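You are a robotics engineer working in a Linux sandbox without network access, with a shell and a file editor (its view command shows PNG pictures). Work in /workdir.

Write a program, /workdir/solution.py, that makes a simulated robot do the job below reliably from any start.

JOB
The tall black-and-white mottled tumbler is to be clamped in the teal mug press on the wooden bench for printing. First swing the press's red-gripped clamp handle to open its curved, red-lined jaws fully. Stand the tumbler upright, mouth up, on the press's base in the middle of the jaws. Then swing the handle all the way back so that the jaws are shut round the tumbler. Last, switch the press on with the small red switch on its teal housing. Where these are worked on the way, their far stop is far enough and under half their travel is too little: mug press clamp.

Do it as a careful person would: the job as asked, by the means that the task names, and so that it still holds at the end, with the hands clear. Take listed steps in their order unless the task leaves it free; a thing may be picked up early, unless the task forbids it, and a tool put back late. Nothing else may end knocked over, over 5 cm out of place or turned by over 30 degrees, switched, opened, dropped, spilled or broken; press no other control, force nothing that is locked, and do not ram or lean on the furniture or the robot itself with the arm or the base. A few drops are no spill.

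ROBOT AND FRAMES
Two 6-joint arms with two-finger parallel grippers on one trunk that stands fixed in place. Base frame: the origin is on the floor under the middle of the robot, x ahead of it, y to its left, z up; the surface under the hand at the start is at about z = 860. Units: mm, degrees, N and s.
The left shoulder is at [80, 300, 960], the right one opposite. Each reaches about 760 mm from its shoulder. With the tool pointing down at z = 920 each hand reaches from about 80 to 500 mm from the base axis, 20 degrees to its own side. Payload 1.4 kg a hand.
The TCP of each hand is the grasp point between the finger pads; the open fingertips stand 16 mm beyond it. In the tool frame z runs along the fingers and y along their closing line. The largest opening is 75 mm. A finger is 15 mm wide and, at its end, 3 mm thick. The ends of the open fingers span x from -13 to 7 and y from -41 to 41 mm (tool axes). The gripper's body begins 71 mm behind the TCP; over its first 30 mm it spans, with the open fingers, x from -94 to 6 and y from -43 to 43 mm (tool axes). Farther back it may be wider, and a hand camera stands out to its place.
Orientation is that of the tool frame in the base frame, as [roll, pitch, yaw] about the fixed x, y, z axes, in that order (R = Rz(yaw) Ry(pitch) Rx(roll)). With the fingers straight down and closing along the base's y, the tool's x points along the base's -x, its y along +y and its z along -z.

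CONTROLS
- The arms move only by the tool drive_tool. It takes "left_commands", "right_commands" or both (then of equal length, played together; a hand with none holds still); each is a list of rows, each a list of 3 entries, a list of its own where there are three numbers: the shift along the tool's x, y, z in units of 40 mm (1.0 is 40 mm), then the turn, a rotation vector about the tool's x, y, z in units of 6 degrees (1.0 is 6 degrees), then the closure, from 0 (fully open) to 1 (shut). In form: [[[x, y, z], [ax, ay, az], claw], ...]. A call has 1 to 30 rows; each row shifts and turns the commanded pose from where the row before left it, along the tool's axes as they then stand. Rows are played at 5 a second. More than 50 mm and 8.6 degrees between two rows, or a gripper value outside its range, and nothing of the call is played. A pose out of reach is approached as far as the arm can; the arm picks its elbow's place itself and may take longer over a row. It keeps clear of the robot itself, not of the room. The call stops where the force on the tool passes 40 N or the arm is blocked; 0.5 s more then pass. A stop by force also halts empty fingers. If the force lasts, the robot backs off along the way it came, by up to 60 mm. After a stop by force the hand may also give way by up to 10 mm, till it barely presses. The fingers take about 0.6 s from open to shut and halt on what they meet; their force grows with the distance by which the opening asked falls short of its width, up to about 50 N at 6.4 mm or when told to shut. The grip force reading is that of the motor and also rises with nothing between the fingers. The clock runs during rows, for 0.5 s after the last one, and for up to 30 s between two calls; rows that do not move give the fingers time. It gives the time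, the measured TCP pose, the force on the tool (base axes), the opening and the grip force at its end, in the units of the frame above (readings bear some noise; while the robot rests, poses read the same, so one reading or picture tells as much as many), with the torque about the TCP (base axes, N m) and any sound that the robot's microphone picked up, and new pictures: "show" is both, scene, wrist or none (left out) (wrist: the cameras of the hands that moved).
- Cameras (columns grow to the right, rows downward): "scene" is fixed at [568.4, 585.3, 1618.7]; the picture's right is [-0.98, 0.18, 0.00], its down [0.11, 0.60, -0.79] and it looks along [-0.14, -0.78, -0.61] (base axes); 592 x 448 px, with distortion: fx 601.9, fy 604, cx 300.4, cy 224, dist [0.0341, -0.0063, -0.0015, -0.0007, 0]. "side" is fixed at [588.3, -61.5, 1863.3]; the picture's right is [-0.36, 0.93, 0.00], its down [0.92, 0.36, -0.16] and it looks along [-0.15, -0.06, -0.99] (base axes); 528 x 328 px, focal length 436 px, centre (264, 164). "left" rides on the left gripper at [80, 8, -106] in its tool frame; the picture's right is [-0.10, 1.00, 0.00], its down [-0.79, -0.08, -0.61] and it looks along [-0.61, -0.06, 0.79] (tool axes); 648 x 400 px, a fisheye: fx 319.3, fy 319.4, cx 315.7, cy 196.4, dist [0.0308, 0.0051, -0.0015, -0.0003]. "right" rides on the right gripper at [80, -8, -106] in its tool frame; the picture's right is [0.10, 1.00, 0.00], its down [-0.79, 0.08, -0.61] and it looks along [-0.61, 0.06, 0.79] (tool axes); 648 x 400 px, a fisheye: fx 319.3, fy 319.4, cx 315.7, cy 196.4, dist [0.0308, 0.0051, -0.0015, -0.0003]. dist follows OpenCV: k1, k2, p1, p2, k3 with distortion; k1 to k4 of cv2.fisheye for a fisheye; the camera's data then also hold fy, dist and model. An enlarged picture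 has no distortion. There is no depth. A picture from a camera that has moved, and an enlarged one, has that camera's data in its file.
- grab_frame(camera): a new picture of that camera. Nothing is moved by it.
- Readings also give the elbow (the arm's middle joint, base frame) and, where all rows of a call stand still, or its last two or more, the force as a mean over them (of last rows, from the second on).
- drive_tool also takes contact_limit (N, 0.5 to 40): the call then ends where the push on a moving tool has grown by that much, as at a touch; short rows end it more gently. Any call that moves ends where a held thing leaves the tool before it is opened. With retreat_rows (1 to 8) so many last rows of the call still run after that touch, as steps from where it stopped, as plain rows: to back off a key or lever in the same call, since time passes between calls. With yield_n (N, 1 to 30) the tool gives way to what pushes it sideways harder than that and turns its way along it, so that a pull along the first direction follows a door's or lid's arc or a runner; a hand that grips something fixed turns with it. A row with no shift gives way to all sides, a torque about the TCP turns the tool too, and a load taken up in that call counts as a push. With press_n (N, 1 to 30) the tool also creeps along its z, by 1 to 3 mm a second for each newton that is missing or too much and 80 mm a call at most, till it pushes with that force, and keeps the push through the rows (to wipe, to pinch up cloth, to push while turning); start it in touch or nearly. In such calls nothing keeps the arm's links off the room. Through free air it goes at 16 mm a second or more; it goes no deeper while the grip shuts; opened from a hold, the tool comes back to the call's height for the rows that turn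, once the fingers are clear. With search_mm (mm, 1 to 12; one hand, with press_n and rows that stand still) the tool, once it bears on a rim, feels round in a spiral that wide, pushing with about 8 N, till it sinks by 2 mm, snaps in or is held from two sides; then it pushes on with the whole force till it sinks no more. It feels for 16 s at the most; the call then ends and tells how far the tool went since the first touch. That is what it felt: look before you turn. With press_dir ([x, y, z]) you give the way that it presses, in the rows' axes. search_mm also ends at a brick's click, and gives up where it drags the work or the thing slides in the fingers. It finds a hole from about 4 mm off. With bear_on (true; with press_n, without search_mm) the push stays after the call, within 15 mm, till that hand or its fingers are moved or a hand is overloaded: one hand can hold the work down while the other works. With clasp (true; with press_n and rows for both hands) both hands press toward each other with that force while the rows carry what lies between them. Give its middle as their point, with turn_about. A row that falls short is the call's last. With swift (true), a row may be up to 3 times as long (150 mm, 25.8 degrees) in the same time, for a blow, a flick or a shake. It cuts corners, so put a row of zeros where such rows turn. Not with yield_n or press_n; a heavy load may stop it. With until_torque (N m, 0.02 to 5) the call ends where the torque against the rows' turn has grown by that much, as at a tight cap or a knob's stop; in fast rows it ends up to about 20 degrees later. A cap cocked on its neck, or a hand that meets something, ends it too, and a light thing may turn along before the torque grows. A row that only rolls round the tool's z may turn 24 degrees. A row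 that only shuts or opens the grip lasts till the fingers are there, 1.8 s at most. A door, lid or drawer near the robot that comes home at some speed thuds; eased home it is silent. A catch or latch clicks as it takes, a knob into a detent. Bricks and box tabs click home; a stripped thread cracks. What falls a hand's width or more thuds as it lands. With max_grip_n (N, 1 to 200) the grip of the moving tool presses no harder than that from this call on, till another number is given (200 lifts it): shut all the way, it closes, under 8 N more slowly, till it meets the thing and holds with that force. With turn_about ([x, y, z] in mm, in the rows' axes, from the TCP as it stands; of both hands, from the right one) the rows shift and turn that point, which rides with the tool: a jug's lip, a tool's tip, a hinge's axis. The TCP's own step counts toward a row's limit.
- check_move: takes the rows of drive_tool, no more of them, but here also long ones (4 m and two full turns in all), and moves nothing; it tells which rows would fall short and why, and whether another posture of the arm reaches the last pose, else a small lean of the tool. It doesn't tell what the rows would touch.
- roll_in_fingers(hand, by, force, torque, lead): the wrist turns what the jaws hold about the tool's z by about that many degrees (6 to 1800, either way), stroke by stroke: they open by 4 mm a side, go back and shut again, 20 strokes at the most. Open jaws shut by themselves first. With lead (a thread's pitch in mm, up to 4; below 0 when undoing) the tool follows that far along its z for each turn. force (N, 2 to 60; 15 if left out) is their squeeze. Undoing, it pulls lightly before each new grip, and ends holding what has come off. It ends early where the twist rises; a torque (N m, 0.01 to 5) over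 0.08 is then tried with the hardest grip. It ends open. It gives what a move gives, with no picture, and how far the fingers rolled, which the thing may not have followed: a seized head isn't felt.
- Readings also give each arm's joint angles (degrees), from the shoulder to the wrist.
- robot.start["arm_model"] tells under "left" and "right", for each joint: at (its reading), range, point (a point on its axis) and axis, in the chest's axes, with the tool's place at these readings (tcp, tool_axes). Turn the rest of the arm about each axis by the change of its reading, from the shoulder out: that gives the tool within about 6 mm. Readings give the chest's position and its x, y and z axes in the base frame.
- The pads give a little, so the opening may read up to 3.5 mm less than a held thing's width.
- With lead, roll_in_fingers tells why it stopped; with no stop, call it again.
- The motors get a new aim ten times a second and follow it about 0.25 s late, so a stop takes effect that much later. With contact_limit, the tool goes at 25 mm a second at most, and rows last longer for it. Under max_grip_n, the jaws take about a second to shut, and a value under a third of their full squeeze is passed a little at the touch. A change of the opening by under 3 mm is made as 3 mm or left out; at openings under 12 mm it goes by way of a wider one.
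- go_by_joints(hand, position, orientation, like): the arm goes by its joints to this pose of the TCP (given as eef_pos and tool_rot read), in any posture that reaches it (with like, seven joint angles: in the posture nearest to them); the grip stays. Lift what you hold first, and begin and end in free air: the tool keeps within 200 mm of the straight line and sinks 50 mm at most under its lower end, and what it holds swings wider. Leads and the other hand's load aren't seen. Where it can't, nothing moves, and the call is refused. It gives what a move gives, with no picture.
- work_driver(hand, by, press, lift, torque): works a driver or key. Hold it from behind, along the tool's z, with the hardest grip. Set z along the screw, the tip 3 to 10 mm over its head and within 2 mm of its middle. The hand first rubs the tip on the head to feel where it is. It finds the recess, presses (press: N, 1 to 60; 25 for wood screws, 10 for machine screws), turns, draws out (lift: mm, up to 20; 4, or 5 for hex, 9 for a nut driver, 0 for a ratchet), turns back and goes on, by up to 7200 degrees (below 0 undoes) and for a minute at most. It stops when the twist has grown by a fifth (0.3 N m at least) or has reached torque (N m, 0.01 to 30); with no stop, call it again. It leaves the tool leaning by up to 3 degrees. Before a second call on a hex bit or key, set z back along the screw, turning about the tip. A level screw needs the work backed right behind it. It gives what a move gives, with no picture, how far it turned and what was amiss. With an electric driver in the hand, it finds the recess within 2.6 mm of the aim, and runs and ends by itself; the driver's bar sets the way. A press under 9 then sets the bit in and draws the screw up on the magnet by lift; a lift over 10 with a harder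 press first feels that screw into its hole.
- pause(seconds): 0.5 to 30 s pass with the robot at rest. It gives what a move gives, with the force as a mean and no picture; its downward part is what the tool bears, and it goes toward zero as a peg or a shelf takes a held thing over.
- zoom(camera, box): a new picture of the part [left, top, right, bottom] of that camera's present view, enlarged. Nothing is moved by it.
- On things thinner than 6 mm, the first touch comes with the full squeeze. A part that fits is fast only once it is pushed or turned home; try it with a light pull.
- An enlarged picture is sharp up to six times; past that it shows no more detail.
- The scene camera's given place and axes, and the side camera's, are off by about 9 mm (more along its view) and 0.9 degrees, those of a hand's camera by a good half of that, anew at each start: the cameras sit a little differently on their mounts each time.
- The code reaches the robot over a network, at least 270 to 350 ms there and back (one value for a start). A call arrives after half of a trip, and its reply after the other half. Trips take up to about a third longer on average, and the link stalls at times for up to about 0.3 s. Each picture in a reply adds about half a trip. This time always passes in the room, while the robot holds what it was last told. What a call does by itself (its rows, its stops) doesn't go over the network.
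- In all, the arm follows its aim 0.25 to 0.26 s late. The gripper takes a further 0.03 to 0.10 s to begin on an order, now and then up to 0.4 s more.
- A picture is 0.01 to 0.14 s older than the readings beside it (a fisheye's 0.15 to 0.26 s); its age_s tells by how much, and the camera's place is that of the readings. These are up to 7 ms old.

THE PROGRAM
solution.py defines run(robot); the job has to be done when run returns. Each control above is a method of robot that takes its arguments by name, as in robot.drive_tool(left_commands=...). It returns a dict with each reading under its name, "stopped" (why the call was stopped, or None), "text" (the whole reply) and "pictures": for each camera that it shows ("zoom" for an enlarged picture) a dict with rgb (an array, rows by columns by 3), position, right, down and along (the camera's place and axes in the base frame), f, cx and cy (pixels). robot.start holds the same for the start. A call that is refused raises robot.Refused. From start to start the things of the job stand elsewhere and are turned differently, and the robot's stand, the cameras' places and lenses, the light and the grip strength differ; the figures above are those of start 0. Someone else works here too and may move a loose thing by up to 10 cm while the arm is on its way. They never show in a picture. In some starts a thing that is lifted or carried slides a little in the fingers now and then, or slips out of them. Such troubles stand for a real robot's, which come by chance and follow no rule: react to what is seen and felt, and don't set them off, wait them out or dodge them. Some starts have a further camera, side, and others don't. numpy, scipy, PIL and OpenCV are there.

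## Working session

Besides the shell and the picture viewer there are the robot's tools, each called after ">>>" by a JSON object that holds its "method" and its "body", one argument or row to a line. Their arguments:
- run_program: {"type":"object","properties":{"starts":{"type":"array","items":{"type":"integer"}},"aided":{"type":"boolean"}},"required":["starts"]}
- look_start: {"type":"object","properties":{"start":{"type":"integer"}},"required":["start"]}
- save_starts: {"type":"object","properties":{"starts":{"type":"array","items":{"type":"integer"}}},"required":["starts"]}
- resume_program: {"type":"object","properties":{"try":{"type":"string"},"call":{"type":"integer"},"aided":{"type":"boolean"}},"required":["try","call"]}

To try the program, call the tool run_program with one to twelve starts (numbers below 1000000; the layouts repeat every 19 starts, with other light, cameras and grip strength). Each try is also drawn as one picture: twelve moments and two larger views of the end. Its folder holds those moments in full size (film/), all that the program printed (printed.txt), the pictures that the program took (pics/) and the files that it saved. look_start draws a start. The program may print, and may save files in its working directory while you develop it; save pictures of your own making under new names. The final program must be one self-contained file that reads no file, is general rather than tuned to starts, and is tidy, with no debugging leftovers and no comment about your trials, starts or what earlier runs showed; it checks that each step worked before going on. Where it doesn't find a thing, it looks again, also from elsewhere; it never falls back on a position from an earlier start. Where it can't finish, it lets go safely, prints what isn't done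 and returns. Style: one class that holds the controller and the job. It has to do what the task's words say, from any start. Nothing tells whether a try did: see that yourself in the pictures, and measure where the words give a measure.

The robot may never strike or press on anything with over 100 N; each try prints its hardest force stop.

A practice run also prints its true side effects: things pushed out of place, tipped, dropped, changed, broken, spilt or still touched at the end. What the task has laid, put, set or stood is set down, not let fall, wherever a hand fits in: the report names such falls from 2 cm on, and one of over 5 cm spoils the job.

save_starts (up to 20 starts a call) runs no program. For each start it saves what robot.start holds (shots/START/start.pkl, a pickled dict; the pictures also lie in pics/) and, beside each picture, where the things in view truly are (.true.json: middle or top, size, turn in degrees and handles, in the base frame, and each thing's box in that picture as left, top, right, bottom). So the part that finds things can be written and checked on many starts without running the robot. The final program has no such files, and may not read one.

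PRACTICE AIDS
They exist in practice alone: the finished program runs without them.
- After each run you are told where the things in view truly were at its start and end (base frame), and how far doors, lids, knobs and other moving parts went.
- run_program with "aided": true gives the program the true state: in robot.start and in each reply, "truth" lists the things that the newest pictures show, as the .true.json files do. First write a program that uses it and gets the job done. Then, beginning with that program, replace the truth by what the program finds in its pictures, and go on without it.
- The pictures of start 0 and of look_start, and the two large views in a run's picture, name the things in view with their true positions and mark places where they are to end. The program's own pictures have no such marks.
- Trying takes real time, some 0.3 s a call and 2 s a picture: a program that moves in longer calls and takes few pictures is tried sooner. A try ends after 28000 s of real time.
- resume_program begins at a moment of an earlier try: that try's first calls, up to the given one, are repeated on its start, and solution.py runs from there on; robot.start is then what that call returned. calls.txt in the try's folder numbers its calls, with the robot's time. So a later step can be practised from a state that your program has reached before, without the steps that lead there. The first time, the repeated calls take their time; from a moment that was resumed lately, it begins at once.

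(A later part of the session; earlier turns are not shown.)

>>> {"method": "run_program", "body": {
  "starts": [19,20,22,23,24,25,26,27,28,29,31,32],
  "aided": true
}}

```text
start 19: the program ran to its end; ended at 266 s after 100 calls; force stops 0; side effects: none; picture: runs/014_start19/film.png
truly, at the start (base frame, mm): mug press clamp middle [663.0, -125.0, 928.0], turned to 0.0 degrees (shut 0.0, open 40.0); tall tumbler middle [467.0, -26.0, 965.0], turned -40.0 degrees; mug press cuff top [690.0, -160.0, 882.0], turned -90.0 degrees; mug press power switch middle [610.0, -288.0, 912.0], turned to -0.0 degrees (shut 0.0, open 44.0); jar candle middle [547.0, 412.0, 900.0], turned -12.0 degrees; badge blank middle [490.0, 100.0, 864.0], turned 90.0 degrees; craft paint bottle middle [635.0, 370.0, 907.0], turned -160.0 degrees; badge blank middle [565.0, 100.0, 864.0], turned 90.0 degrees; craft bench column 3 top drawer middle [592.0, 275.0, 706.0], slid to 0.0 (shut 0.0, open 410.0); craft bench column 4 top drawer middle [597.0, -171.0, 727.0], slid to 0.0 (shut 0.0, open 410.0); badge press middle [685.0, 230.0, 922.0], turned -90.0 degrees; badge blank middle [640.0, 100.0, 864.0], turned 90.0 degrees; mug press middle [710.0, -200.0, 935.0], turned -90.0 degrees; twine spool middle [717.0, 389.0, 890.0], turned -154.0 degrees; tag engraver start button middle [614.0, 550.0, 913.0], slid to -0.0 (shut 0.0, open 3.0); pet tag middle [480.0, 660.0, 861.0], turned -90.0 degrees
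truly, at the end (base frame, mm): mug press clamp middle [663.0, -126.0, 928.0], turned to 0.0 degrees (shut 0.0, open 40.0); tall tumbler middle [688.0, -167.0, 987.0], turned -58.0 degrees; mug press cuff top [689.0, -160.0, 882.0], turned -90.0 degrees; mug press power switch middle [610.0, -288.0, 920.0], turned to 44.0 degrees (shut 0.0, open 44.0); jar candle middle [547.0, 412.0, 900.0], turned -12.0 degrees; badge blank middle [490.0, 100.0, 864.0], turned 90.0 degrees; craft paint bottle middle [635.0, 370.0, 907.0], turned -160.0 degrees; badge blank middle [565.0, 100.0, 864.0], turned 90.0 degrees; craft bench column 3 top drawer middle [592.0, 275.0, 706.0], slid to 0.0 (shut 0.0, open 410.0); badge press middle [685.0, 230.0, 922.0], turned -90.0 degrees; badge blank middle [640.0, 100.0, 864.0], turned 90.0 degrees; twine spool middle [717.0, 389.0, 890.0], turned -154.0 degrees; tag engraver start button middle [614.0, 550.0, 913.0], slid to -0.0 (shut 0.0, open 3.0); pet tag middle [480.0, 660.0, 861.0], turned -90.0 degrees; badge press lever middle [741.0, 230.0, 1084.0], turned to -0.0 degrees (shut 0.0, open 65.0); craft bench column 3 second drawer middle [592.0, 275.0, 523.0], slid to 0.0 (shut 0.0, open 410.0)
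truly, parts that move: mug press clamp turns from 0 (shut) to 40 (open) degrees: 0 at the start, 0 to 40 on the way, 0 at the end; mug press power switch turns from 0 (shut) to 44 (open) degrees: -0 at the start, -0 to 44 on the way, 44 at the end; craft bench column 3 top drawer slides from 0 (shut) to 410 (open) mm: 0 at the start, 0 to 0 on the way, 0 at the end; craft bench column 4 top drawer slides from 0 (shut) to 410 (open) mm: 0 at the start, 0 to 0 on the way, 0 at the end; tag engraver start button slides from 0 (shut) to 3 (open) mm: -0 at the start, -0 to -0 on the way, -0 at the end; badge press lever turns from 0 (shut) to 65 (open) degrees: -0 at the start, -0 to -0 on the way, -0 at the end; craft bench column 3 second drawer slides from 0 (shut) to 410 (open) mm: 0 at the start, 0 to 0 on the way, 0 at the end
The tumbler is clamped in the press, and the press is on.
t 265.9 pics 89

start 20: the program ran to its end; ended at 259 s after 98 calls; force stops 0; side effects: none; picture: runs/014_start20/film.png
truly, at the start (base frame, mm): mug press clamp middle [613.0, -125.0, 928.0], turned to 0.0 degrees (shut 0.0, open 40.0); tall tumbler middle [458.0, -238.0, 965.0], turned 12.0 degrees; mug press cuff top [640.0, -160.0, 882.0], turned -90.0 degrees; mug press power switch middle [560.0, -288.0, 912.0], turned to -0.0 degrees (shut 0.0, open 44.0); jar candle middle [497.0, 412.0, 900.0], turned -12.0 degrees; craft paint bottle middle [585.0, 370.0, 907.0], turned -160.0 degrees; badge blank middle [440.0, 100.0, 864.0], turned 90.0 degrees; badge blank middle [515.0, 100.0, 864.0], turned 90.0 degrees; craft bench column 3 top drawer middle [542.0, 275.0, 706.0], slid to 0.0 (shut 0.0, open 410.0); badge press middle [635.0,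 230.0, 922.0], turned -90.0 degrees; badge blank middle [590.0, 100.0, 864.0], turned 90.0 degrees; twine spool middle [667.0, 389.0, 890.0], turned -154.0 degrees; tag engraver start button middle [564.0, 550.0, 913.0], slid to -0.0 (shut 0.0, open 3.0); cat treat box middle [592.0, -626.0, 925.0], turned 106.0 degrees; mug press middle [660.0, -200.0, 935.0], turned -90.0 degrees; craft bench column 4 top drawer middle [547.0, -171.0, 727.0], slid to 0.0 (shut 0.0, open 410.0)
truly, at the end (base frame, mm): mug press clamp middle [613.0, -126.0, 928.0], turned to 0.0 degrees (shut 0.0, open 40.0); tall tumbler middle [641.0, -165.0, 987.0], turned 16.0 degrees; mug press cuff top [640.0, -160.0, 882.0], turned -90.0 degrees; mug press power switch middle [560.0, -288.0, 920.0], turned to 44.0 degrees (shut 0.0, open 44.0); jar candle middle [497.0, 412.0, 900.0], turned -12.0 degrees; craft paint bottle middle [585.0, 370.0, 907.0], turned -160.0 degrees; badge blank middle [440.0, 100.0, 864.0], turned 90.0 degrees; badge blank middle [515.0, 100.0, 864.0], turned 90.0 degrees; craft bench column 3 top drawer middle [542.0, 275.0, 706.0], slid to 0.0 (shut 0.0, open 410.0); badge press middle [635.0, 230.0, 922.0], turned -90.0 degrees; badge blank middle [590.0, 100.0, 864.0], turned 90.0 degrees; twine spool middle [667.0, 389.0, 890.0], turned -154.0 degrees; tag engraver start button middle [564.0, 550.0, 913.0], slid to -0.0 (shut 0.0, open 3.0); badge press lever middle [691.0, 230.0, 1084.0], turned to -0.0 degrees (shut 0.0, open 65.0); pet tag middle [430.0, 660.0, 861.0], turned -90.0 degrees; mug press middle [660.0, -200.0, 935.0], turned -90.0 degrees
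truly, parts that move: mug press clamp turns from 0 (shut) to 40 (open) degrees: 0 at the start, 0 to 40 on the way, 0 at the end; mug press power switch turns from 0 (shut) to 44 (open) degrees: -0 at the start, -0 to 44 on the way, 44 at the end; craft bench column 3 top drawer slides from 0 (shut) to 410 (open) mm: 0 at the start, 0 to 0 on the way, 0 at the end; tag engraver start button slides from 0 (shut) to 3 (open) mm: -0 at the start, -0 to -0 on the way, -0 at the end; craft bench column 4 top drawer slides from 0 (shut) to 410 (open) mm: 0 at the start, 0 to 0 on the way, 0 at the end; badge press lever turns from 0 (shut) to 65 (open) degrees: -0 at the start, -0 to -0 on the way, -0 at the end
The tumbler is clamped in the press, and the press is on.
t 258.1 pics 87

start 22: the program ran to its end; ended at 268 s after 111 calls; force stops 0; side effects: none; picture: runs/014_start22/film.png
truly, at the start (base frame, mm): mug press clamp middle [613.0, -125.0, 928.0], turned to 0.0 degrees (shut 0.0, open 40.0); tall tumbler middle [408.0, -142.0, 965.0], turned 105.0 degrees; mug press cuff top [640.0, -160.0, 882.0], turned -90.0 degrees; mug press power switch middle [560.0, -288.0, 912.0], turned to -0.0 degrees (shut 0.0, open 44.0); jar candle middle [497.0, 412.0, 900.0], turned -12.0 degrees; craft paint bottle middle [585.0, 370.0, 907.0], turned -160.0 degrees; badge blank middle [440.0, 100.0, 864.0], turned 90.0 degrees; craft bench column 3 top drawer middle [542.0, 275.0, 706.0], slid to 0.0 (shut 0.0, open 410.0); badge blank middle [515.0, 100.0, 864.0], turned 90.0 degrees; craft bench column 4 top drawer middle [547.0, -171.0, 727.0], slid to 0.0 (shut 0.0, open 410.0); badge press middle [635.0, 230.0, 922.0], turned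 -90.0 degrees; mug press middle [660.0, -200.0, 935.0], turned -90.0 degrees; badge blank middle [590.0, 100.0, 864.0], turned 90.0 degrees; twine spool middle [667.0, 389.0, 890.0], turned -154.0 degrees; tag engraver start button middle [564.0, 550.0, 913.0], slid to -0.0 (shut 0.0, open 3.0); badge press lever middle [691.0, 230.0, 1084.0], turned to -0.0 degrees (shut 0.0, open 65.0)
truly, at the end (base frame, mm): mug press clamp middle [613.0, -125.0, 928.0], turned to 0.0 degrees (shut 0.0, open 40.0); tall tumbler middle [642.0, -166.0, 987.0], turned 84.0 degrees; mug press cuff top [640.0, -160.0, 882.0], turned -90.0 degrees; mug press power switch middle [560.0, -288.0, 920.0], turned to 44.0 degrees (shut 0.0, open 44.0); jar candle middle [497.0, 412.0, 900.0], turned -12.0 degrees; craft paint bottle middle [585.0, 370.0, 907.0], turned -160.0 degrees; badge blank middle [440.0, 100.0, 864.0], turned 90.0 degrees; craft bench column 3 top drawer middle [542.0, 275.0, 706.0], slid to 0.0 (shut 0.0, open 410.0); badge blank middle [515.0, 100.0, 864.0], turned 90.0 degrees; badge press middle [635.0, 230.0, 922.0], turned -90.0 degrees; badge blank middle [590.0, 100.0, 864.0], turned 90.0 degrees; twine spool middle [667.0, 389.0, 890.0], turned -154.0 degrees; tag engraver start button middle [564.0, 550.0, 913.0], slid to -0.0 (shut 0.0, open 3.0); badge press lever middle [691.0, 230.0, 1084.0], turned to -0.0 degrees (shut 0.0, open 65.0); pet tag middle [430.0, 660.0, 861.0], turned -90.0 degrees; mug press middle [660.0, -200.0, 935.0], turned -90.0 degrees
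truly, parts that move: mug press clamp turns from 0 (shut) to 40 (open) degrees: 0 at the start, 0 to 40 on the way, 0 at the end; mug press power switch turns from 0 (shut) to 44 (open) degrees: -0 at the start, -0 to 44 on the way, 44 at the end; craft bench column 3 top drawer slides from 0 (shut) to 410 (open) mm: 0 at the start, 0 to 0 on the way, 0 at the end; craft bench column 4 top drawer slides from 0 (shut) to 410 (open) mm: 0 at the start, 0 to 0 on the way, 0 at the end; tag engraver start button slides from 0 (shut) to 3 (open) mm: -0 at the start, -0 to -0 on the way, -0 at the end; badge press lever turns from 0 (shut) to 65 (open) degrees: -0 at the start, -0 to -0 on the way, -0 at the end
The tumbler is clamped in the press, and the press is on.
t 267.4 pics 100

start 23: the program ran to its end; ended at 433 s after 173 calls; force stops 0; side effects: none; picture: runs/014_start23/film.png
truly, at the start (base frame, mm): mug press clamp middle [663.0, -125.0, 928.0], turned to 0.0 degrees (shut 0.0, open 40.0); tall tumbler middle [534.0, -149.0, 965.0], turned -153.0 degrees; mug press cuff top [690.0, -160.0, 882.0], turned -90.0 degrees; mug press power switch middle [610.0, -288.0, 912.0], turned to -0.0 degrees (shut 0.0, open 44.0); jar candle middle [547.0, 412.0, 900.0], turned -12.0 degrees; badge blank middle [490.0, 100.0, 864.0], turned 90.0 degrees; craft paint bottle middle [635.0, 370.0, 907.0], turned -160.0 degrees; badge blank middle [565.0, 100.0, 864.0], turned 90.0 degrees; craft bench column 3 top drawer middle [592.0, 275.0, 706.0], slid to 0.0 (shut 0.0, open 410.0); craft bench column 4 top drawer middle [597.0, -171.0, 727.0], slid to 0.0 (shut 0.0, open 410.0); badge press middle [685.0, 230.0, 922.0], turned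 -90.0 degrees; badge blank middle [640.0, 100.0, 864.0], turned 90.0 degrees; mug press middle [710.0, -200.0, 935.0], turned -90.0 degrees; tag engraver start button middle [614.0, 550.0, 913.0], slid to -0.0 (shut 0.0, open 3.0); twine spool middle [717.0, 389.0, 890.0], turned -154.0 degrees; pet tag middle [480.0, 660.0, 861.0], turned -90.0 degrees
truly, at the end (base frame, mm): mug press clamp middle [662.0, -126.0, 928.0], turned to 0.0 degrees (shut 0.0, open 40.0); tall tumbler middle [688.0, -165.0, 987.0], turned -149.0 degrees; mug press cuff top [688.0, -160.0, 882.0], turned -89.0 degrees; mug press power switch middle [610.0, -288.0, 920.0], turned to 44.0 degrees (shut 0.0, open 44.0); jar candle middle [547.0, 412.0, 900.0], turned -12.0 degrees; badge blank middle [490.0, 100.0, 864.0], turned 90.0 degrees; craft paint bottle middle [635.0, 370.0, 907.0], turned -160.0 degrees; badge blank middle [565.0, 100.0, 864.0], turned 90.0 degrees; craft bench column 3 top drawer middle [592.0, 275.0, 706.0], slid to 0.0 (shut 0.0, open 410.0); badge press middle [685.0, 230.0, 922.0], turned -90.0 degrees; badge blank middle [640.0, 100.0, 864.0], turned 90.0 degrees; tag engraver start button middle [614.0, 550.0, 913.0], slid to -0.0 (shut 0.0, open 3.0); twine spool middle [717.0, 389.0, 890.0], turned -154.0 degrees; pet tag middle [480.0, 660.0, 861.0], turned -90.0 degrees; badge press lever middle [741.0, 230.0, 1084.0], turned to -0.0 degrees (shut 0.0, open 65.0); craft bench column 3 second drawer middle [592.0, 275.0, 523.0], slid to 0.0 (shut 0.0, open 410.0)
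truly, parts that move: mug press clamp turns from 0 (shut) to 40 (open) degrees: 0 at the start, 0 to 40 on the way, 0 at the end; mug press power switch turns from 0 (shut) to 44 (open) degrees: -0 at the start, -0 to 44 on the way, 44 at the end; craft bench column 3 top drawer slides from 0 (shut) to 410 (open) mm: 0 at the start, 0 to 0 on the way, 0 at the end; craft bench column 4 top drawer slides from 0 (shut) to 410 (open) mm: 0 at the start, 0 to 0 on the way, 0 at the end; tag engraver start button slides from 0 (shut) to 3 (open) mm: -0 at the start, -0 to -0 on the way, -0 at the end; badge press lever turns from 0 (shut) to 65 (open) degrees: -0 at the start, -0 to -0 on the way, -0 at the end; craft bench column 3 second drawer slides from 0 (shut) to 410 (open) mm: 0 at the start, 0 to 0 on the way, 0 at the end
The tumbler is clamped in the press, and the press is on.
t 432.9 pics 146

start 24: the program ran to its end; ended at 290 s after 112 calls; force stops 0; side effects: none; picture: runs/014_start24/film.png
truly, at the start (base frame, mm): mug press clamp middle [613.0, -125.0, 928.0], turned to 0.0 degrees (shut 0.0, open 40.0); tall tumbler middle [412.0, -239.0, 965.0], turned -113.0 degrees; mug press cuff top [640.0, -160.0, 882.0], turned -90.0 degrees; mug press power switch middle [560.0, -288.0, 912.0], turned to -0.0 degrees (shut 0.0, open 44.0); jar candle middle [497.0, 412.0, 900.0], turned -12.0 degrees; craft paint bottle middle [585.0, 370.0, 907.0], turned -160.0 degrees; badge blank middle [440.0, 100.0, 864.0], turned 90.0 degrees; badge blank middle [515.0, 100.0, 864.0], turned 90.0 degrees; craft bench column 3 top drawer middle [542.0, 275.0, 706.0], slid to 0.0 (shut 0.0, open 410.0); badge press middle [635.0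, 230.0, 922.0], turned -90.0 degrees; badge blank middle [590.0, 100.0, 864.0], turned 90.0 degrees; twine spool middle [667.0, 389.0, 890.0], turned -154.0 degrees; tag engraver start button middle [564.0, 550.0, 913.0], slid to -0.0 (shut 0.0, open 3.0); cat treat box middle [592.0, -626.0, 925.0], turned 106.0 degrees; mug press middle [660.0, -200.0, 935.0], turned -90.0 degrees; craft bench column 4 top drawer middle [547.0, -171.0, 727.0], slid to 0.0 (shut 0.0, open 410.0)
truly, at the end (base frame, mm): mug press clamp middle [613.0, -126.0, 928.0], turned to 0.0 degrees (shut 0.0, open 40.0); tall tumbler middle [638.0, -167.0, 987.0], turned -102.0 degrees; mug press cuff top [640.0, -160.0, 882.0], turned -90.0 degrees; mug press power switch middle [560.0, -288.0, 920.0], turned to 44.0 degrees (shut 0.0, open 44.0); jar candle middle [497.0, 412.0, 900.0], turned -12.0 degrees; craft paint bottle middle [585.0, 370.0, 907.0], turned -160.0 degrees; badge blank middle [440.0, 100.0, 864.0], turned 90.0 degrees; badge blank middle [515.0, 100.0, 864.0], turned 90.0 degrees; craft bench column 3 top drawer middle [542.0, 275.0, 706.0], slid to 0.0 (shut 0.0, open 410.0); badge press middle [635.0, 230.0, 922.0], turned -90.0 degrees; badge blank middle [590.0, 100.0, 864.0], turned 90.0 degrees; twine spool middle [667.0, 389.0, 890.0], turned -154.0 degrees; tag engraver start button middle [564.0, 550.0, 913.0], slid to -0.0 (shut 0.0, open 3.0); badge press lever middle [691.0, 230.0, 1084.0], turned to -0.0 degrees (shut 0.0, open 65.0); pet tag middle [430.0, 660.0, 861.0], turned -90.0 degrees; mug press middle [660.0, -200.0, 935.0], turned -90.0 degrees
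truly, parts that move: mug press clamp turns from 0 (shut) to 40 (open) degrees: 0 at the start, 0 to 40 on the way, 0 at the end; mug press power switch turns from 0 (shut) to 44 (open) degrees: -0 at the start, -0 to 44 on the way, 44 at the end; craft bench column 3 top drawer slides from 0 (shut) to 410 (open) mm: 0 at the start, 0 to 0 on the way, 0 at the end; tag engraver start button slides from 0 (shut) to 3 (open) mm: -0 at the start, -0 to -0 on the way, -0 at the end; craft bench column 4 top drawer slides from 0 (shut) to 410 (open) mm: 0 at the start, 0 to 0 on the way, 0 at the end; badge press lever turns from 0 (shut) to 65 (open) degrees: -0 at the start, -0 to -0 on the way, -0 at the end; craft bench column 3 second drawer slides from 0 (shut) to 410 (open) mm: 0 at the start, 0 to 0 on the way, 0 at the end; air purifier door turns from 0 (shut) to 110 (open) degrees: 0 at the start, 0 to 0 on the way, 0 at the end
The tumbler is clamped in the press, and the press is on.
t 289.4 pics 95

start 25: the program ran to its end; ended at 264 s after 98 calls; force stops 0; side effects: none; picture: runs/014_start25/film.png
truly, at the start (base frame, mm): mug press clamp middle [613.0, -125.0, 928.0], turned to 0.0 degrees (shut 0.0, open 40.0); tall tumbler middle [394.0, -223.0, 965.0], turned -47.0 degrees; mug press cuff top [640.0, -160.0, 882.0], turned -90.0 degrees; mug press power switch middle [560.0, -288.0, 912.0], turned to -0.0 degrees (shut 0.0, open 44.0); jar candle middle [497.0, 412.0, 900.0], turned -12.0 degrees; craft paint bottle middle [585.0, 370.0, 907.0], turned -160.0 degrees; badge blank middle [440.0, 100.0, 864.0], turned 90.0 degrees; craft bench column 3 top drawer middle [542.0, 275.0, 706.0], slid to 0.0 (shut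 0.0, open 410.0); badge blank middle [515.0, 100.0, 864.0], turned 90.0 degrees; badge press middle [635.0, 230.0, 922.0], turned -90.0 degrees; badge blank middle [590.0, 100.0, 864.0], turned 90.0 degrees; twine spool middle [667.0, 389.0, 890.0], turned -154.0 degrees; tag engraver start button middle [564.0, 550.0, 913.0], slid to -0.0 (shut 0.0, open 3.0); cat treat box middle [592.0, -626.0, 925.0], turned 106.0 degrees; mug press middle [660.0, -200.0, 935.0], turned -90.0 degrees; craft bench column 4 top drawer middle [547.0, -171.0, 727.0], slid to 0.0 (shut 0.0, open 410.0)
truly, at the end (base frame, mm): mug press clamp middle [613.0, -126.0, 928.0], turned to 0.0 degrees (shut 0.0, open 40.0); tall tumbler middle [640.0, -165.0, 987.0], turned -51.0 degrees; mug press cuff top [640.0, -160.0, 882.0], turned -90.0 degrees; mug press power switch middle [560.0, -288.0, 920.0], turned to 44.0 degrees (shut 0.0, open 44.0); jar candle middle [497.0, 412.0, 900.0], turned -12.0 degrees; craft paint bottle middle [585.0, 370.0, 907.0], turned -160.0 degrees; badge blank middle [440.0, 100.0, 864.0], turned 90.0 degrees; craft bench column 3 top drawer middle [542.0, 275.0, 706.0], slid to 0.0 (shut 0.0, open 410.0); badge blank middle [515.0, 100.0, 864.0], turned 90.0 degrees; badge press middle [635.0, 230.0, 922.0], turned -90.0 degrees; badge blank middle [590.0, 100.0, 864.0], turned 90.0 degrees; twine spool middle [667.0, 389.0, 890.0], turned -154.0 degrees; tag engraver start button middle [564.0, 550.0, 913.0], slid to -0.0 (shut 0.0, open 3.0); badge press lever middle [691.0, 230.0, 1084.0], turned to -0.0 degrees (shut 0.0, open 65.0); pet tag middle [430.0, 660.0, 861.0], turned -90.0 degrees; mug press middle [660.0, -200.0, 935.0], turned -90.0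 degrees
truly, parts that move: mug press clamp turns from 0 (shut) to 40 (open) degrees: 0 at the start, 0 to 40 on the way, 0 at the end; mug press power switch turns from 0 (shut) to 44 (open) degrees: -0 at the start, -0 to 44 on the way, 44 at the end; craft bench column 3 top drawer slides from 0 (shut) to 410 (open) mm: 0 at the start, 0 to 0 on the way, 0 at the end; tag engraver start button slides from 0 (shut) to 3 (open) mm: -0 at the start, -0 to -0 on the way, -0 at the end; craft bench column 4 top drawer slides from 0 (shut) to 410 (open) mm: 0 at the start, 0 to 0 on the way, 0 at the end; badge press lever turns from 0 (shut) to 65 (open) degrees: -0 at the start, -0 to -0 on the way, -0 at the end
The tumbler is clamped in the press, and the press is on.
t 263.3 pics 90

start 26: the program ran to its end; ended at 269 s after 98 calls; force stops 0; side effects: none; picture: runs/014_start26/film.png
truly, at the start (base frame, mm): mug press clamp middle [613.0, -125.0, 928.0], turned to 0.0 degrees (shut 0.0, open 40.0); tall tumbler middle [454.0, -72.0, 965.0], turned -96.0 degrees; mug press cuff top [640.0, -160.0, 882.0], turned -90.0 degrees; mug press power switch middle [560.0, -288.0, 912.0], turned to -0.0 degrees (shut 0.0, open 44.0); jar candle middle [497.0, 412.0, 900.0], turned -12.0 degrees; craft paint bottle middle [585.0, 370.0, 907.0], turned -160.0 degrees; badge blank middle [440.0, 100.0, 864.0], turned 90.0 degrees; badge blank middle [515.0, 100.0, 864.0], turned 90.0 degrees; craft bench column 3 top drawer middle [542.0, 275.0, 706.0], slid to 0.0 (shut 0.0, open 410.0); craft bench column 4 top drawer middle [547.0, -171.0, 727.0], slid to 0.0 (shut 0.0, open 410.0); badge press middle [635.0, 230.0, 922.0],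 turned -90.0 degrees; mug press middle [660.0, -200.0, 935.0], turned -90.0 degrees; badge blank middle [590.0, 100.0, 864.0], turned 90.0 degrees; twine spool middle [667.0, 389.0, 890.0], turned -154.0 degrees; tag engraver start button middle [564.0, 550.0, 913.0], slid to -0.0 (shut 0.0, open 3.0); badge press lever middle [691.0, 230.0, 1084.0], turned to -0.0 degrees (shut 0.0, open 65.0)
truly, at the end (base frame, mm): mug press clamp middle [613.0, -126.0, 928.0], turned to 0.0 degrees (shut 0.0, open 40.0); tall tumbler middle [642.0, -166.0, 987.0], turned -113.0 degrees; mug press cuff top [640.0, -160.0, 882.0], turned -90.0 degrees; mug press power switch middle [560.0, -288.0, 920.0], turned to 44.0 degrees (shut 0.0, open 44.0); jar candle middle [497.0, 412.0, 900.0], turned -12.0 degrees; craft paint bottle middle [585.0, 370.0, 907.0], turned -160.0 degrees; badge blank middle [440.0, 100.0, 864.0], turned 90.0 degrees; badge blank middle [515.0, 100.0, 864.0], turned 90.0 degrees; craft bench column 3 top drawer middle [542.0, 275.0, 706.0], slid to 0.0 (shut 0.0, open 410.0); badge press middle [635.0, 230.0, 922.0], turned -90.0 degrees; badge blank middle [590.0, 100.0, 864.0], turned 90.0 degrees; twine spool middle [667.0, 389.0, 890.0], turned -154.0 degrees; tag engraver start button middle [564.0, 550.0, 913.0], slid to -0.0 (shut 0.0, open 3.0); badge press lever middle [691.0, 230.0, 1084.0], turned to -0.0 degrees (shut 0.0, open 65.0); pet tag middle [430.0, 660.0, 861.0], turned -90.0 degrees; mug press middle [660.0, -200.0, 935.0], turned -90.0 degrees
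truly, parts that move: mug press clamp turns from 0 (shut) to 40 (open) degrees: 0 at the start, 0 to 40 on the way, 0 at the end; mug press power switch turns from 0 (shut) to 44 (open) degrees: -0 at the start, -0 to 44 on the way, 44 at the end; craft bench column 3 top drawer slides from 0 (shut) to 410 (open) mm: 0 at the start, 0 to 0 on the way, 0 at the end; craft bench column 4 top drawer slides from 0 (shut) to 410 (open) mm: 0 at the start, 0 to 0 on the way, 0 at the end; tag engraver start button slides from 0 (shut) to 3 (open) mm: -0 at the start, -0 to -0 on the way, -0 at the end; badge press lever turns from 0 (shut) to 65 (open) degrees: -0 at the start, -0 to -0 on the way, -0 at the end
The tumbler is clamped in the press, and the press is on.
t 268.1 pics 89

start 27: the program ran to its end; ended at 277 s after 117 calls; force stops 0; side effects: none; picture: runs/014_start27/film.png
truly, at the start (base frame, mm): mug press clamp middle [613.0, -125.0, 928.0], turned to 0.0 degrees (shut 0.0, open 40.0); tall tumbler middle [479.0, -192.0, 965.0], turned 36.0 degrees; mug press cuff top [640.0, -160.0, 882.0], turned -90.0 degrees; mug press power switch middle [560.0, -288.0, 912.0], turned to -0.0 degrees (shut 0.0, open 44.0); jar candle middle [497.0, 412.0, 900.0], turned -12.0 degrees; craft paint bottle middle [585.0, 370.0, 907.0], turned -160.0 degrees; badge blank middle [440.0, 100.0, 864.0], turned 90.0 degrees; craft bench column 3 top drawer middle [542.0, 275.0, 706.0], slid to 0.0 (shut 0.0, open 410.0); badge blank middle [515.0, 100.0, 864.0], turned 90.0 degrees; craft bench column 4 top drawer middle [547.0, -171.0, 727.0], slid to 0.0 (shut 0.0, open 410.0); badge press middle [635.0, 230.0, 922.0], turned -90.0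 degrees; mug press middle [660.0, -200.0, 935.0], turned -90.0 degrees; badge blank middle [590.0, 100.0, 864.0], turned 90.0 degrees; twine spool middle [667.0, 389.0, 890.0], turned -154.0 degrees; tag engraver start button middle [564.0, 550.0, 913.0], slid to -0.0 (shut 0.0, open 3.0); badge press lever middle [691.0, 230.0, 1084.0], turned to -0.0 degrees (shut 0.0, open 65.0)
truly, at the end (base frame, mm): mug press clamp middle [613.0, -126.0, 928.0], turned to 0.0 degrees (shut 0.0, open 40.0); tall tumbler middle [643.0, -166.0, 987.0], turned 36.0 degrees; mug press cuff top [640.0, -160.0, 882.0], turned -90.0 degrees; mug press power switch middle [560.0, -288.0, 920.0], turned to 44.0 degrees (shut 0.0, open 44.0); jar candle middle [497.0, 412.0, 900.0], turned -12.0 degrees; craft paint bottle middle [585.0, 370.0, 907.0], turned -160.0 degrees; badge blank middle [440.0, 100.0, 864.0], turned 90.0 degrees; craft bench column 3 top drawer middle [542.0, 275.0, 706.0], slid to 0.0 (shut 0.0, open 410.0); badge blank middle [515.0, 100.0, 864.0], turned 90.0 degrees; badge press middle [635.0, 230.0, 922.0], turned -90.0 degrees; badge blank middle [590.0, 100.0, 864.0], turned 90.0 degrees; twine spool middle [667.0, 389.0, 890.0], turned -154.0 degrees; tag engraver start button middle [564.0, 550.0, 913.0], slid to -0.0 (shut 0.0, open 3.0); badge press lever middle [691.0, 230.0, 1084.0], turned to -0.0 degrees (shut 0.0, open 65.0); mug press middle [660.0, -200.0, 935.0], turned -90.0 degrees; craft bench column 3 second drawer middle [542.0, 275.0, 523.0], slid to 0.0 (shut 0.0, open 410.0)
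truly, parts that move: mug press clamp turns from 0 (shut) to 40 (open) degrees: 0 at the start, 0 to 40 on the way, 0 at the end; mug press power switch turns from 0 (shut) to 44 (open) degrees: -0 at the start, -0 to 44 on the way, 44 at the end; craft bench column 3 top drawer slides from 0 (shut) to 410 (open) mm: 0 at the start, 0 to 0 on the way, 0 at the end; craft bench column 4 top drawer slides from 0 (shut) to 410 (open) mm: 0 at the start, 0 to 0 on the way, 0 at the end; tag engraver start button slides from 0 (shut) to 3 (open) mm: -0 at the start, -0 to -0 on the way, -0 at the end; badge press lever turns from 0 (shut) to 65 (open) degrees: -0 at the start, -0 to -0 on the way, -0 at the end; craft bench column 3 second drawer slides from 0 (shut) to 410 (open) mm: 0 at the start, 0 to 0 on the way, 0 at the end
The tumbler is clamped in the press, and the press is on.
t 276.2 pics 109

start 28: the program ran to its end; ended at 415 s after 242 calls; force stops 0; side effects: spotted tumbler tipped; picture: runs/014_start28/film.png
truly, at the start (base frame, mm): mug press clamp middle [663.0, -125.0, 928.0], turned to 0.0 degrees (shut 0.0, open 40.0); tall tumbler middle [440.0, -239.0, 965.0], turned 79.0 degrees; mug press cuff top [690.0, -160.0, 882.0], turned -90.0 degrees; mug press power switch middle [610.0, -288.0, 912.0], turned to -0.0 degrees (shut 0.0, open 44.0); jar candle middle [547.0, 412.0, 900.0], turned -12.0 degrees; mug press middle [710.0, -200.0, 935.0], turned -90.0 degrees; badge blank middle [490.0, 100.0, 864.0], turned 90.0 degrees; craft bench column 4 top drawer middle [597.0, -171.0, 727.0], slid to 0.0 (shut 0.0, open 410.0); craft paint bottle middle [635.0, 370.0, 907.0], turned -160.0 degrees; badge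 blank middle [565.0, 100.0, 864.0], turned 90.0 degrees; craft bench column 3 top drawer middle [592.0, 275.0, 706.0], slid to 0.0 (shut 0.0, open 410.0); badge press middle [685.0, 230.0, 922.0], turned -90.0 degrees; badge blank middle [640.0, 100.0, 864.0], turned 90.0 degrees; tag engraver start button middle [614.0, 550.0, 913.0], slid to -0.0 (shut 0.0, open 3.0); twine spool middle [717.0, 389.0, 890.0], turned -154.0 degrees; craft bench column 4 second drawer middle [597.0, -171.0, 580.0], slid to 0.0 (shut 0.0, open 410.0)
truly, at the end (base frame, mm): mug press clamp middle [710.0, -85.0, 928.0], turned to 40.0 degrees (shut 0.0, open 40.0); tall tumbler middle [709.0, -134.0, 973.0], turned 52.0 degrees; mug press cuff top [690.0, -160.0, 882.0], turned -90.0 degrees; mug press power switch middle [610.0, -287.0, 912.0], turned to -0.0 degrees (shut 0.0, open 44.0); mug press middle [710.0, -200.0, 935.0], turned -90.0 degrees; jar candle middle [547.0, 412.0, 900.0], turned -12.0 degrees; badge blank middle [490.0, 100.0, 864.0], turned 90.0 degrees; craft paint bottle middle [635.0, 370.0, 907.0], turned -160.0 degrees; badge blank middle [565.0, 100.0, 864.0], turned 90.0 degrees; craft bench column 3 top drawer middle [592.0, 275.0, 706.0], slid to 0.0 (shut 0.0, open 410.0); badge blank middle [640.0, 100.0, 864.0], turned 90.0 degrees; craft bench column 4 top drawer middle [597.0, -171.0, 727.0], slid to 0.0 (shut 0.0, open 410.0); sequin pot middle [798.0, 76.0, 880.0], turned -177.0 degrees; badge press middle [685.0, 230.0, 922.0], turned -90.0 degrees; tag engraver start button middle [614.0, 550.0, 913.0], slid to -0.0 (shut 0.0, open 3.0); twine spool middle [717.0, 389.0, 890.0], turned -154.0 degrees
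truly, parts that move: mug press clamp turns from 0 (shut) to 40 (open) degrees: 0 at the start, 0 to 40 on the way, 40 at the end; mug press power switch turns from 0 (shut) to 44 (open) degrees: -0 at the start, -0 to -0 on the way, -0 at the end; craft bench column 4 top drawer slides from 0 (shut) to 410 (open) mm: 0 at the start, 0 to 0 on the way, 0 at the end; craft bench column 3 top drawer slides from 0 (shut) to 410 (open) mm: 0 at the start, 0 to 0 on the way, 0 at the end; tag engraver start button slides from 0 (shut) to 3 (open) mm: -0 at the start, -0 to -0 on the way, -0 at the end; craft bench column 4 second drawer slides from 0 (shut) to 410 (open) mm: 0 at the start, 0 to 0 on the way, 0 at the end; badge press lever turns from 0 (shut) to 65 (open) degrees: -0 at the start, -0 to -0 on the way, -0 at the end
Stopped: the tumbler could not be gripped. Not done: stand the tumbler in the jaws; shut the jaws; switch the press on; take the hand clear.
t 412.6 pics 242

start 29: the program ran to its end; ended at 269 s after 101 calls; force stops 0; side effects: none; picture: runs/014_start29/film.png
truly, at the start (base frame, mm): mug press clamp middle [613.0, -125.0, 928.0], turned to 0.0 degrees (shut 0.0, open 40.0); tall tumbler middle [359.0, -179.0, 965.0], turned -27.0 degrees; mug press cuff top [640.0, -160.0, 882.0], turned -90.0 degrees; mug press power switch middle [560.0, -288.0, 912.0], turned to -0.0 degrees (shut 0.0, open 44.0); jar candle middle [497.0, 412.0, 900.0], turned -12.0 degrees; craft paint bottle middle [585.0, 370.0, 907.0], turned -160.0 degrees; badge blank middle [440.0, 100.0, 864.0], turned 90.0 degrees; craft bench column 3 top drawer middle [542.0, 275.0, 706.0], slid to 0.0 (shut 0.0, open 410.0); badge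 blank middle [515.0, 100.0, 864.0], turned 90.0 degrees; craft bench column 4 top drawer middle [547.0, -171.0, 727.0], slid to 0.0 (shut 0.0, open 410.0); badge press middle [635.0, 230.0, 922.0], turned -90.0 degrees; mug press middle [660.0, -200.0, 935.0], turned -90.0 degrees; badge blank middle [590.0, 100.0, 864.0], turned 90.0 degrees; twine spool middle [667.0, 389.0, 890.0], turned -154.0 degrees; tag engraver start button middle [564.0, 550.0, 913.0], slid to -0.0 (shut 0.0, open 3.0); pet tag middle [430.0, 660.0, 861.0], turned -90.0 degrees
truly, at the end (base frame, mm): mug press clamp middle [613.0, -126.0, 928.0], turned to 0.0 degrees (shut 0.0, open 40.0); tall tumbler middle [638.0, -165.0, 987.0], turned -38.0 degrees; mug press cuff top [640.0, -160.0, 882.0], turned -90.0 degrees; mug press power switch middle [560.0, -288.0, 920.0], turned to 44.0 degrees (shut 0.0, open 44.0); jar candle middle [497.0, 412.0, 900.0], turned -12.0 degrees; craft paint bottle middle [585.0, 370.0, 907.0], turned -160.0 degrees; badge blank middle [440.0, 100.0, 864.0], turned 90.0 degrees; craft bench column 3 top drawer middle [542.0, 275.0, 706.0], slid to 0.0 (shut 0.0, open 410.0); badge blank middle [515.0, 100.0, 864.0], turned 90.0 degrees; badge press middle [635.0, 230.0, 922.0], turned -90.0 degrees; badge blank middle [590.0, 100.0, 864.0], turned 90.0 degrees; twine spool middle [667.0, 389.0, 890.0], turned -154.0 degrees; tag engraver start button middle [564.0, 550.0, 913.0], slid to -0.0 (shut 0.0, open 3.0); pet tag middle [430.0, 660.0, 861.0], turned -90.0 degrees; badge press lever middle [691.0, 230.0, 1084.0], turned to -0.0 degrees (shut 0.0, open 65.0); mug press middle [660.0, -200.0, 935.0], turned -90.0 degrees
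truly, parts that move: mug press clamp turns from 0 (shut) to 40 (open) degrees: 0 at the start, 0 to 40 on the way, 0 at the end; mug press power switch turns from 0 (shut) to 44 (open) degrees: -0 at the start, -0 to 44 on the way, 44 at the end; craft bench column 3 top drawer slides from 0 (shut) to 410 (open) mm: 0 at the start, 0 to 0 on the way, 0 at the end; craft bench column 4 top drawer slides from 0 (shut) to 410 (open) mm: 0 at the start, 0 to 0 on the way, 0 at the end; tag engraver start button slides from 0 (shut) to 3 (open) mm: -0 at the start, -0 to -0 on the way, -0 at the end; badge press lever turns from 0 (shut) to 65 (open) degrees: -0 at the start, -0 to -0 on the way, -0 at the end
The tumbler is clamped in the press, and the press is on.
t 268.6 pics 92

start 31: the program ran to its end; ended at 461 s after 285 calls; force stops 0; side effects: spotted tumbler tipped; picture: runs/014_start31/film.png
truly, at the start (base frame, mm): mug press clamp middle [613.0, -125.0, 928.0], turned to 0.0 degrees (shut 0.0, open 40.0); tall tumbler middle [393.0, -64.0, 965.0], turned 149.0 degrees; mug press cuff top [640.0, -160.0, 882.0], turned -90.0 degrees; mug press power switch middle [560.0, -288.0, 912.0], turned to -0.0 degrees (shut 0.0, open 44.0); jar candle middle [497.0, 412.0, 900.0], turned -12.0 degrees; craft paint bottle middle [585.0, 370.0, 907.0], turned -160.0 degrees; badge blank middle [440.0, 100.0, 864.0], turned 90.0 degrees; badge blank middle [515.0, 100.0, 864.0], turned 90.0 degrees; craft bench column 3 top drawer middle [542.0, 275.0, 706.0], slid to 0.0 (shut 0.0, open 410.0); craft bench column 4 top drawer middle [547.0, -171.0, 727.0], slid to 0.0 (shut 0.0, open 410.0); badge press middle [635.0, 230.0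, 922.0], turned -90.0 degrees; mug press middle [660.0, -200.0, 935.0], turned -90.0 degrees; badge blank middle [590.0, 100.0, 864.0], turned 90.0 degrees; twine spool middle [667.0, 389.0, 890.0], turned -154.0 degrees; tag engraver start button middle [564.0, 550.0, 913.0], slid to -0.0 (shut 0.0, open 3.0); badge press lever middle [691.0, 230.0, 1084.0], turned to -0.0 degrees (shut 0.0, open 65.0)
truly, at the end (base frame, mm): mug press clamp middle [660.0, -85.0, 928.0], turned to 40.0 degrees (shut 0.0, open 40.0); tall tumbler middle [578.0, -158.0, 914.0], turned 99.0 degrees; mug press cuff top [640.0, -160.0, 882.0], turned -90.0 degrees; mug press power switch middle [561.0, -287.0, 912.0], turned to -0.0 degrees (shut 0.0, open 44.0); mug press middle [660.0, -200.0, 935.0], turned -90.0 degrees; jar candle middle [497.0, 412.0, 900.0], turned -12.0 degrees; craft paint bottle middle [585.0, 370.0, 907.0], turned -160.0 degrees; badge blank middle [440.0, 100.0, 864.0], turned 90.0 degrees; badge blank middle [515.0, 100.0, 864.0], turned 90.0 degrees; craft bench column 3 top drawer middle [542.0, 275.0, 706.0], slid to 0.0 (shut 0.0, open 410.0); craft bench column 4 top drawer middle [547.0, -171.0, 727.0], slid to 0.0 (shut 0.0, open 410.0); badge press middle [635.0, 230.0, 922.0], turned -90.0 degrees; badge blank middle [590.0, 100.0, 864.0], turned 90.0 degrees; twine spool middle [667.0, 389.0, 890.0], turned -154.0 degrees; tag engraver start button middle [564.0, 550.0, 913.0], slid to -0.0 (shut 0.0, open 3.0); sequin pot middle [748.0, 76.0, 880.0], turned -177.0 degrees
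truly, parts that move: mug press clamp turns from 0 (shut) to 40 (open) degrees: 0 at the start, 0 to 40 on the way, 40 at the end; mug press power switch turns from 0 (shut) to 44 (open) degrees: -0 at the start, -0 to -0 on the way, -0 at the end; craft bench column 3 top drawer slides from 0 (shut) to 410 (open) mm: 0 at the start, 0 to 0 on the way, 0 at the end; craft bench column 4 top drawer slides from 0 (shut) to 410 (open) mm: 0 at the start, 0 to 0 on the way, 0 at the end; tag engraver start button slides from 0 (shut) to 3 (open) mm: -0 at the start, -0 to -0 on the way, -0 at the end; badge press lever turns from 0 (shut) to 65 (open) degrees: -0 at the start, -0 to -0 on the way, -0 at the end
Stopped: the tumbler could not be gripped. Not done: stand the tumbler in the jaws; shut the jaws; switch the press on; take the hand clear.
t 458.1 pics 270

start 32: the program ran to its end; ended at 261 s after 99 calls; force stops 0; side effects: none; picture: runs/014_start32/film.png
truly, at the start (base frame, mm): mug press clamp middle [663.0, -125.0, 928.0], turned to 0.0 degrees (shut 0.0, open 40.0); tall tumbler middle [460.0, -138.0, 965.0], turned 58.0 degrees; mug press cuff top [690.0, -160.0, 882.0], turned -90.0 degrees; mug press power switch middle [610.0, -288.0, 912.0], turned to -0.0 degrees (shut 0.0, open 44.0); jar candle middle [547.0, 412.0, 900.0], turned -12.0 degrees; badge blank middle [490.0, 100.0, 864.0], turned 90.0 degrees; craft paint bottle middle [635.0, 370.0, 907.0], turned -160.0 degrees; badge blank middle [565.0, 100.0, 864.0], turned 90.0 degrees; craft bench column 3 top drawer middle [592.0, 275.0, 706.0], slid to 0.0 (shut 0.0, open 410.0); craft bench column 4 top drawer middle [597.0, -171.0, 727.0], slid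 to 0.0 (shut 0.0, open 410.0); badge press middle [685.0, 230.0, 922.0], turned -90.0 degrees; badge blank middle [640.0, 100.0, 864.0], turned 90.0 degrees; mug press middle [710.0, -200.0, 935.0], turned -90.0 degrees; tag engraver start button middle [614.0, 550.0, 913.0], slid to -0.0 (shut 0.0, open 3.0); twine spool middle [717.0, 389.0, 890.0], turned -154.0 degrees; pet tag middle [480.0, 660.0, 861.0], turned -90.0 degrees
truly, at the end (base frame, mm): mug press clamp middle [663.0, -126.0, 928.0], turned to 0.0 degrees (shut 0.0, open 40.0); tall tumbler middle [693.0, -167.0, 987.0], turned 46.0 degrees; mug press cuff top [690.0, -160.0, 882.0], turned -90.0 degrees; mug press power switch middle [610.0, -288.0, 920.0], turned to 44.0 degrees (shut 0.0, open 44.0); jar candle middle [547.0, 412.0, 900.0], turned -12.0 degrees; badge blank middle [490.0, 100.0, 864.0], turned 90.0 degrees; craft paint bottle middle [635.0, 370.0, 907.0], turned -160.0 degrees; badge blank middle [565.0, 100.0, 864.0], turned 90.0 degrees; craft bench column 3 top drawer middle [592.0, 275.0, 706.0], slid to 0.0 (shut 0.0, open 410.0); badge press middle [685.0, 230.0, 922.0], turned -90.0 degrees; badge blank middle [640.0, 100.0, 864.0], turned 90.0 degrees; tag engraver start button middle [614.0, 550.0, 913.0], slid to -0.0 (shut 0.0, open 3.0); twine spool middle [717.0, 389.0, 890.0], turned -154.0 degrees; pet tag middle [480.0, 660.0, 861.0], turned -90.0 degrees; badge press lever middle [741.0, 230.0, 1084.0], turned to -0.0 degrees (shut 0.0, open 65.0); craft bench column 3 second drawer middle [592.0, 275.0, 523.0], slid to 0.0 (shut 0.0, open 410.0)
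truly, parts that move: mug press clamp turns from 0 (shut) to 40 (open) degrees: 0 at the start, 0 to 40 on the way, 0 at the end; mug press power switch turns from 0 (shut) to 44 (open) degrees: -0 at the start, -0 to 44 on the way, 44 at the end; craft bench column 3 top drawer slides from 0 (shut) to 410 (open) mm: 0 at the start, 0 to 0 on the way, 0 at the end; craft bench column 4 top drawer slides from 0 (shut) to 410 (open) mm: 0 at the start, 0 to 0 on the way, 0 at the end; tag engraver start button slides from 0 (shut) to 3 (open) mm: -0 at the start, -0 to -0 on the way, -0 at the end; badge press lever turns from 0 (shut) to 65 (open) degrees: -0 at the start, -0 to -0 on the way, -0 at the end; craft bench column 3 second drawer slides from 0 (shut) to 410 (open) mm: 0 at the start, 0 to 0 on the way, 0 at the end
The tumbler is clamped in the press, and the press is on.
t 260.3 pics 90
```

```bash
cd /workdir && python dev/sum.py 014; grep -n recover runs/014_start{23,28,31}/trace.txt | cut -c1-80
```

```text
014_start19 catch [9, 20, 24, 30, 28, 25, 16] sw [5, 8, 6] seat (-1.0, -6.0) maxtilt 2.0 moves [] picks 2 stops [] bad 3 side True  
014_start20 catch [10, 20, 24, 26, 30, 31, 17] sw [7, 9, 10, 8] seat (2.0, -5.0) maxtilt 2.0 moves [] picks 2 stops [] bad 2 side True  
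014_start22 catch [12, 18, 22, 28, 30, 29, 14] sw [3, 9, 8] seat (4.0, -2.0) maxtilt 3.0 moves [([388.0, -3.0], [394.0, 2.0])] picks 2 stops [] bad 9 side True  
014_start23 catch [12, 18, 23, 31, 31, 24, 17, 11, 17, 22, 26, 28, 15, 10, 17, 22, 31, 29, 18] sw [6, 6, 12, 16] seat (-1.0, -2.0) maxtilt 2.0 moves [] picks 2 stops [' 97.1 open_clam/free_catc/strain/_d 5 [6stopped in row 8 (right hand): the arm was blocked; the commanded pose'] bad 7 side True  
014_start24 catch [11, 15, 25, 27, 30, 26, 16] sw [5, 8, 7] seat (-1.0, -6.0) maxtilt 2.0 moves [] picks 2 stops [] bad 4 side True  round
014_start25 catch [10, 17, 27, 28, 32, 29, 16] sw [3, 7, 10] seat (1.0, -4.0) maxtilt 2.0 moves [] picks 2 stops [] bad 2 side True  
014_start26 catch [9, 18, 23, 30, 31, 26, 15] sw [4, 7, 8] seat (2.0, -6.0) maxtilt 1.0 moves [] picks 2 stops [] bad 3 side True  
014_start27 catch [10, 18, 22, 27, 30, 28, 16] sw [3, 5] seat (3.0, -5.0) maxtilt 4.0 moves [] picks 2 stops [] bad 17 side True  
014_start28 catch [10, 20, 24, 27, 31, 19] sw [] seat None maxtilt 59.0 moves [([427.0, 12.0], [512.0, -90.0]), ([512.0, -90.0], [553.0, -146.0]), ([553.0, -146.0], [557.0, -153.0])] picks 6 stops [] bad 240 side True  
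014_start29 catch [12, 19, 22, 27, 30, 31, 17] sw [5, 8, 7] seat (-1.0, -3.0) maxtilt 1.0 moves [] picks 2 stops [] bad 5 side True  
014_start31 catch [10, 18, 24, 27, 29, 26, 15] sw [] seat None maxtilt 89.0 moves [([463.0, -94.0], [501.0, -149.0]), ([594.0, -130.0], [592.0, -148.0])] picks 11 stops ['305.9 stand_cup/pick_cup/close_in_/grip/stopped in row 4 (right hand): the held thing left the tool; the comma', '352.0 stand_cup/pick_cup/close_in_/grip/stopped in row 3 (right hand): the held thing left the tool; the comma', '400.1 stand_cup/pick_cup/close_in_/grip/stopped in row 4 (right hand): the held thing left the tool; the comma'] bad 324 side True  
014_start32 catch [10, 19, 26, 26, 25, 15] sw [4, 5] seat (3.0, -7.0) maxtilt 2.0 moves [] picks 2 stops [] bad 2 side True  
```

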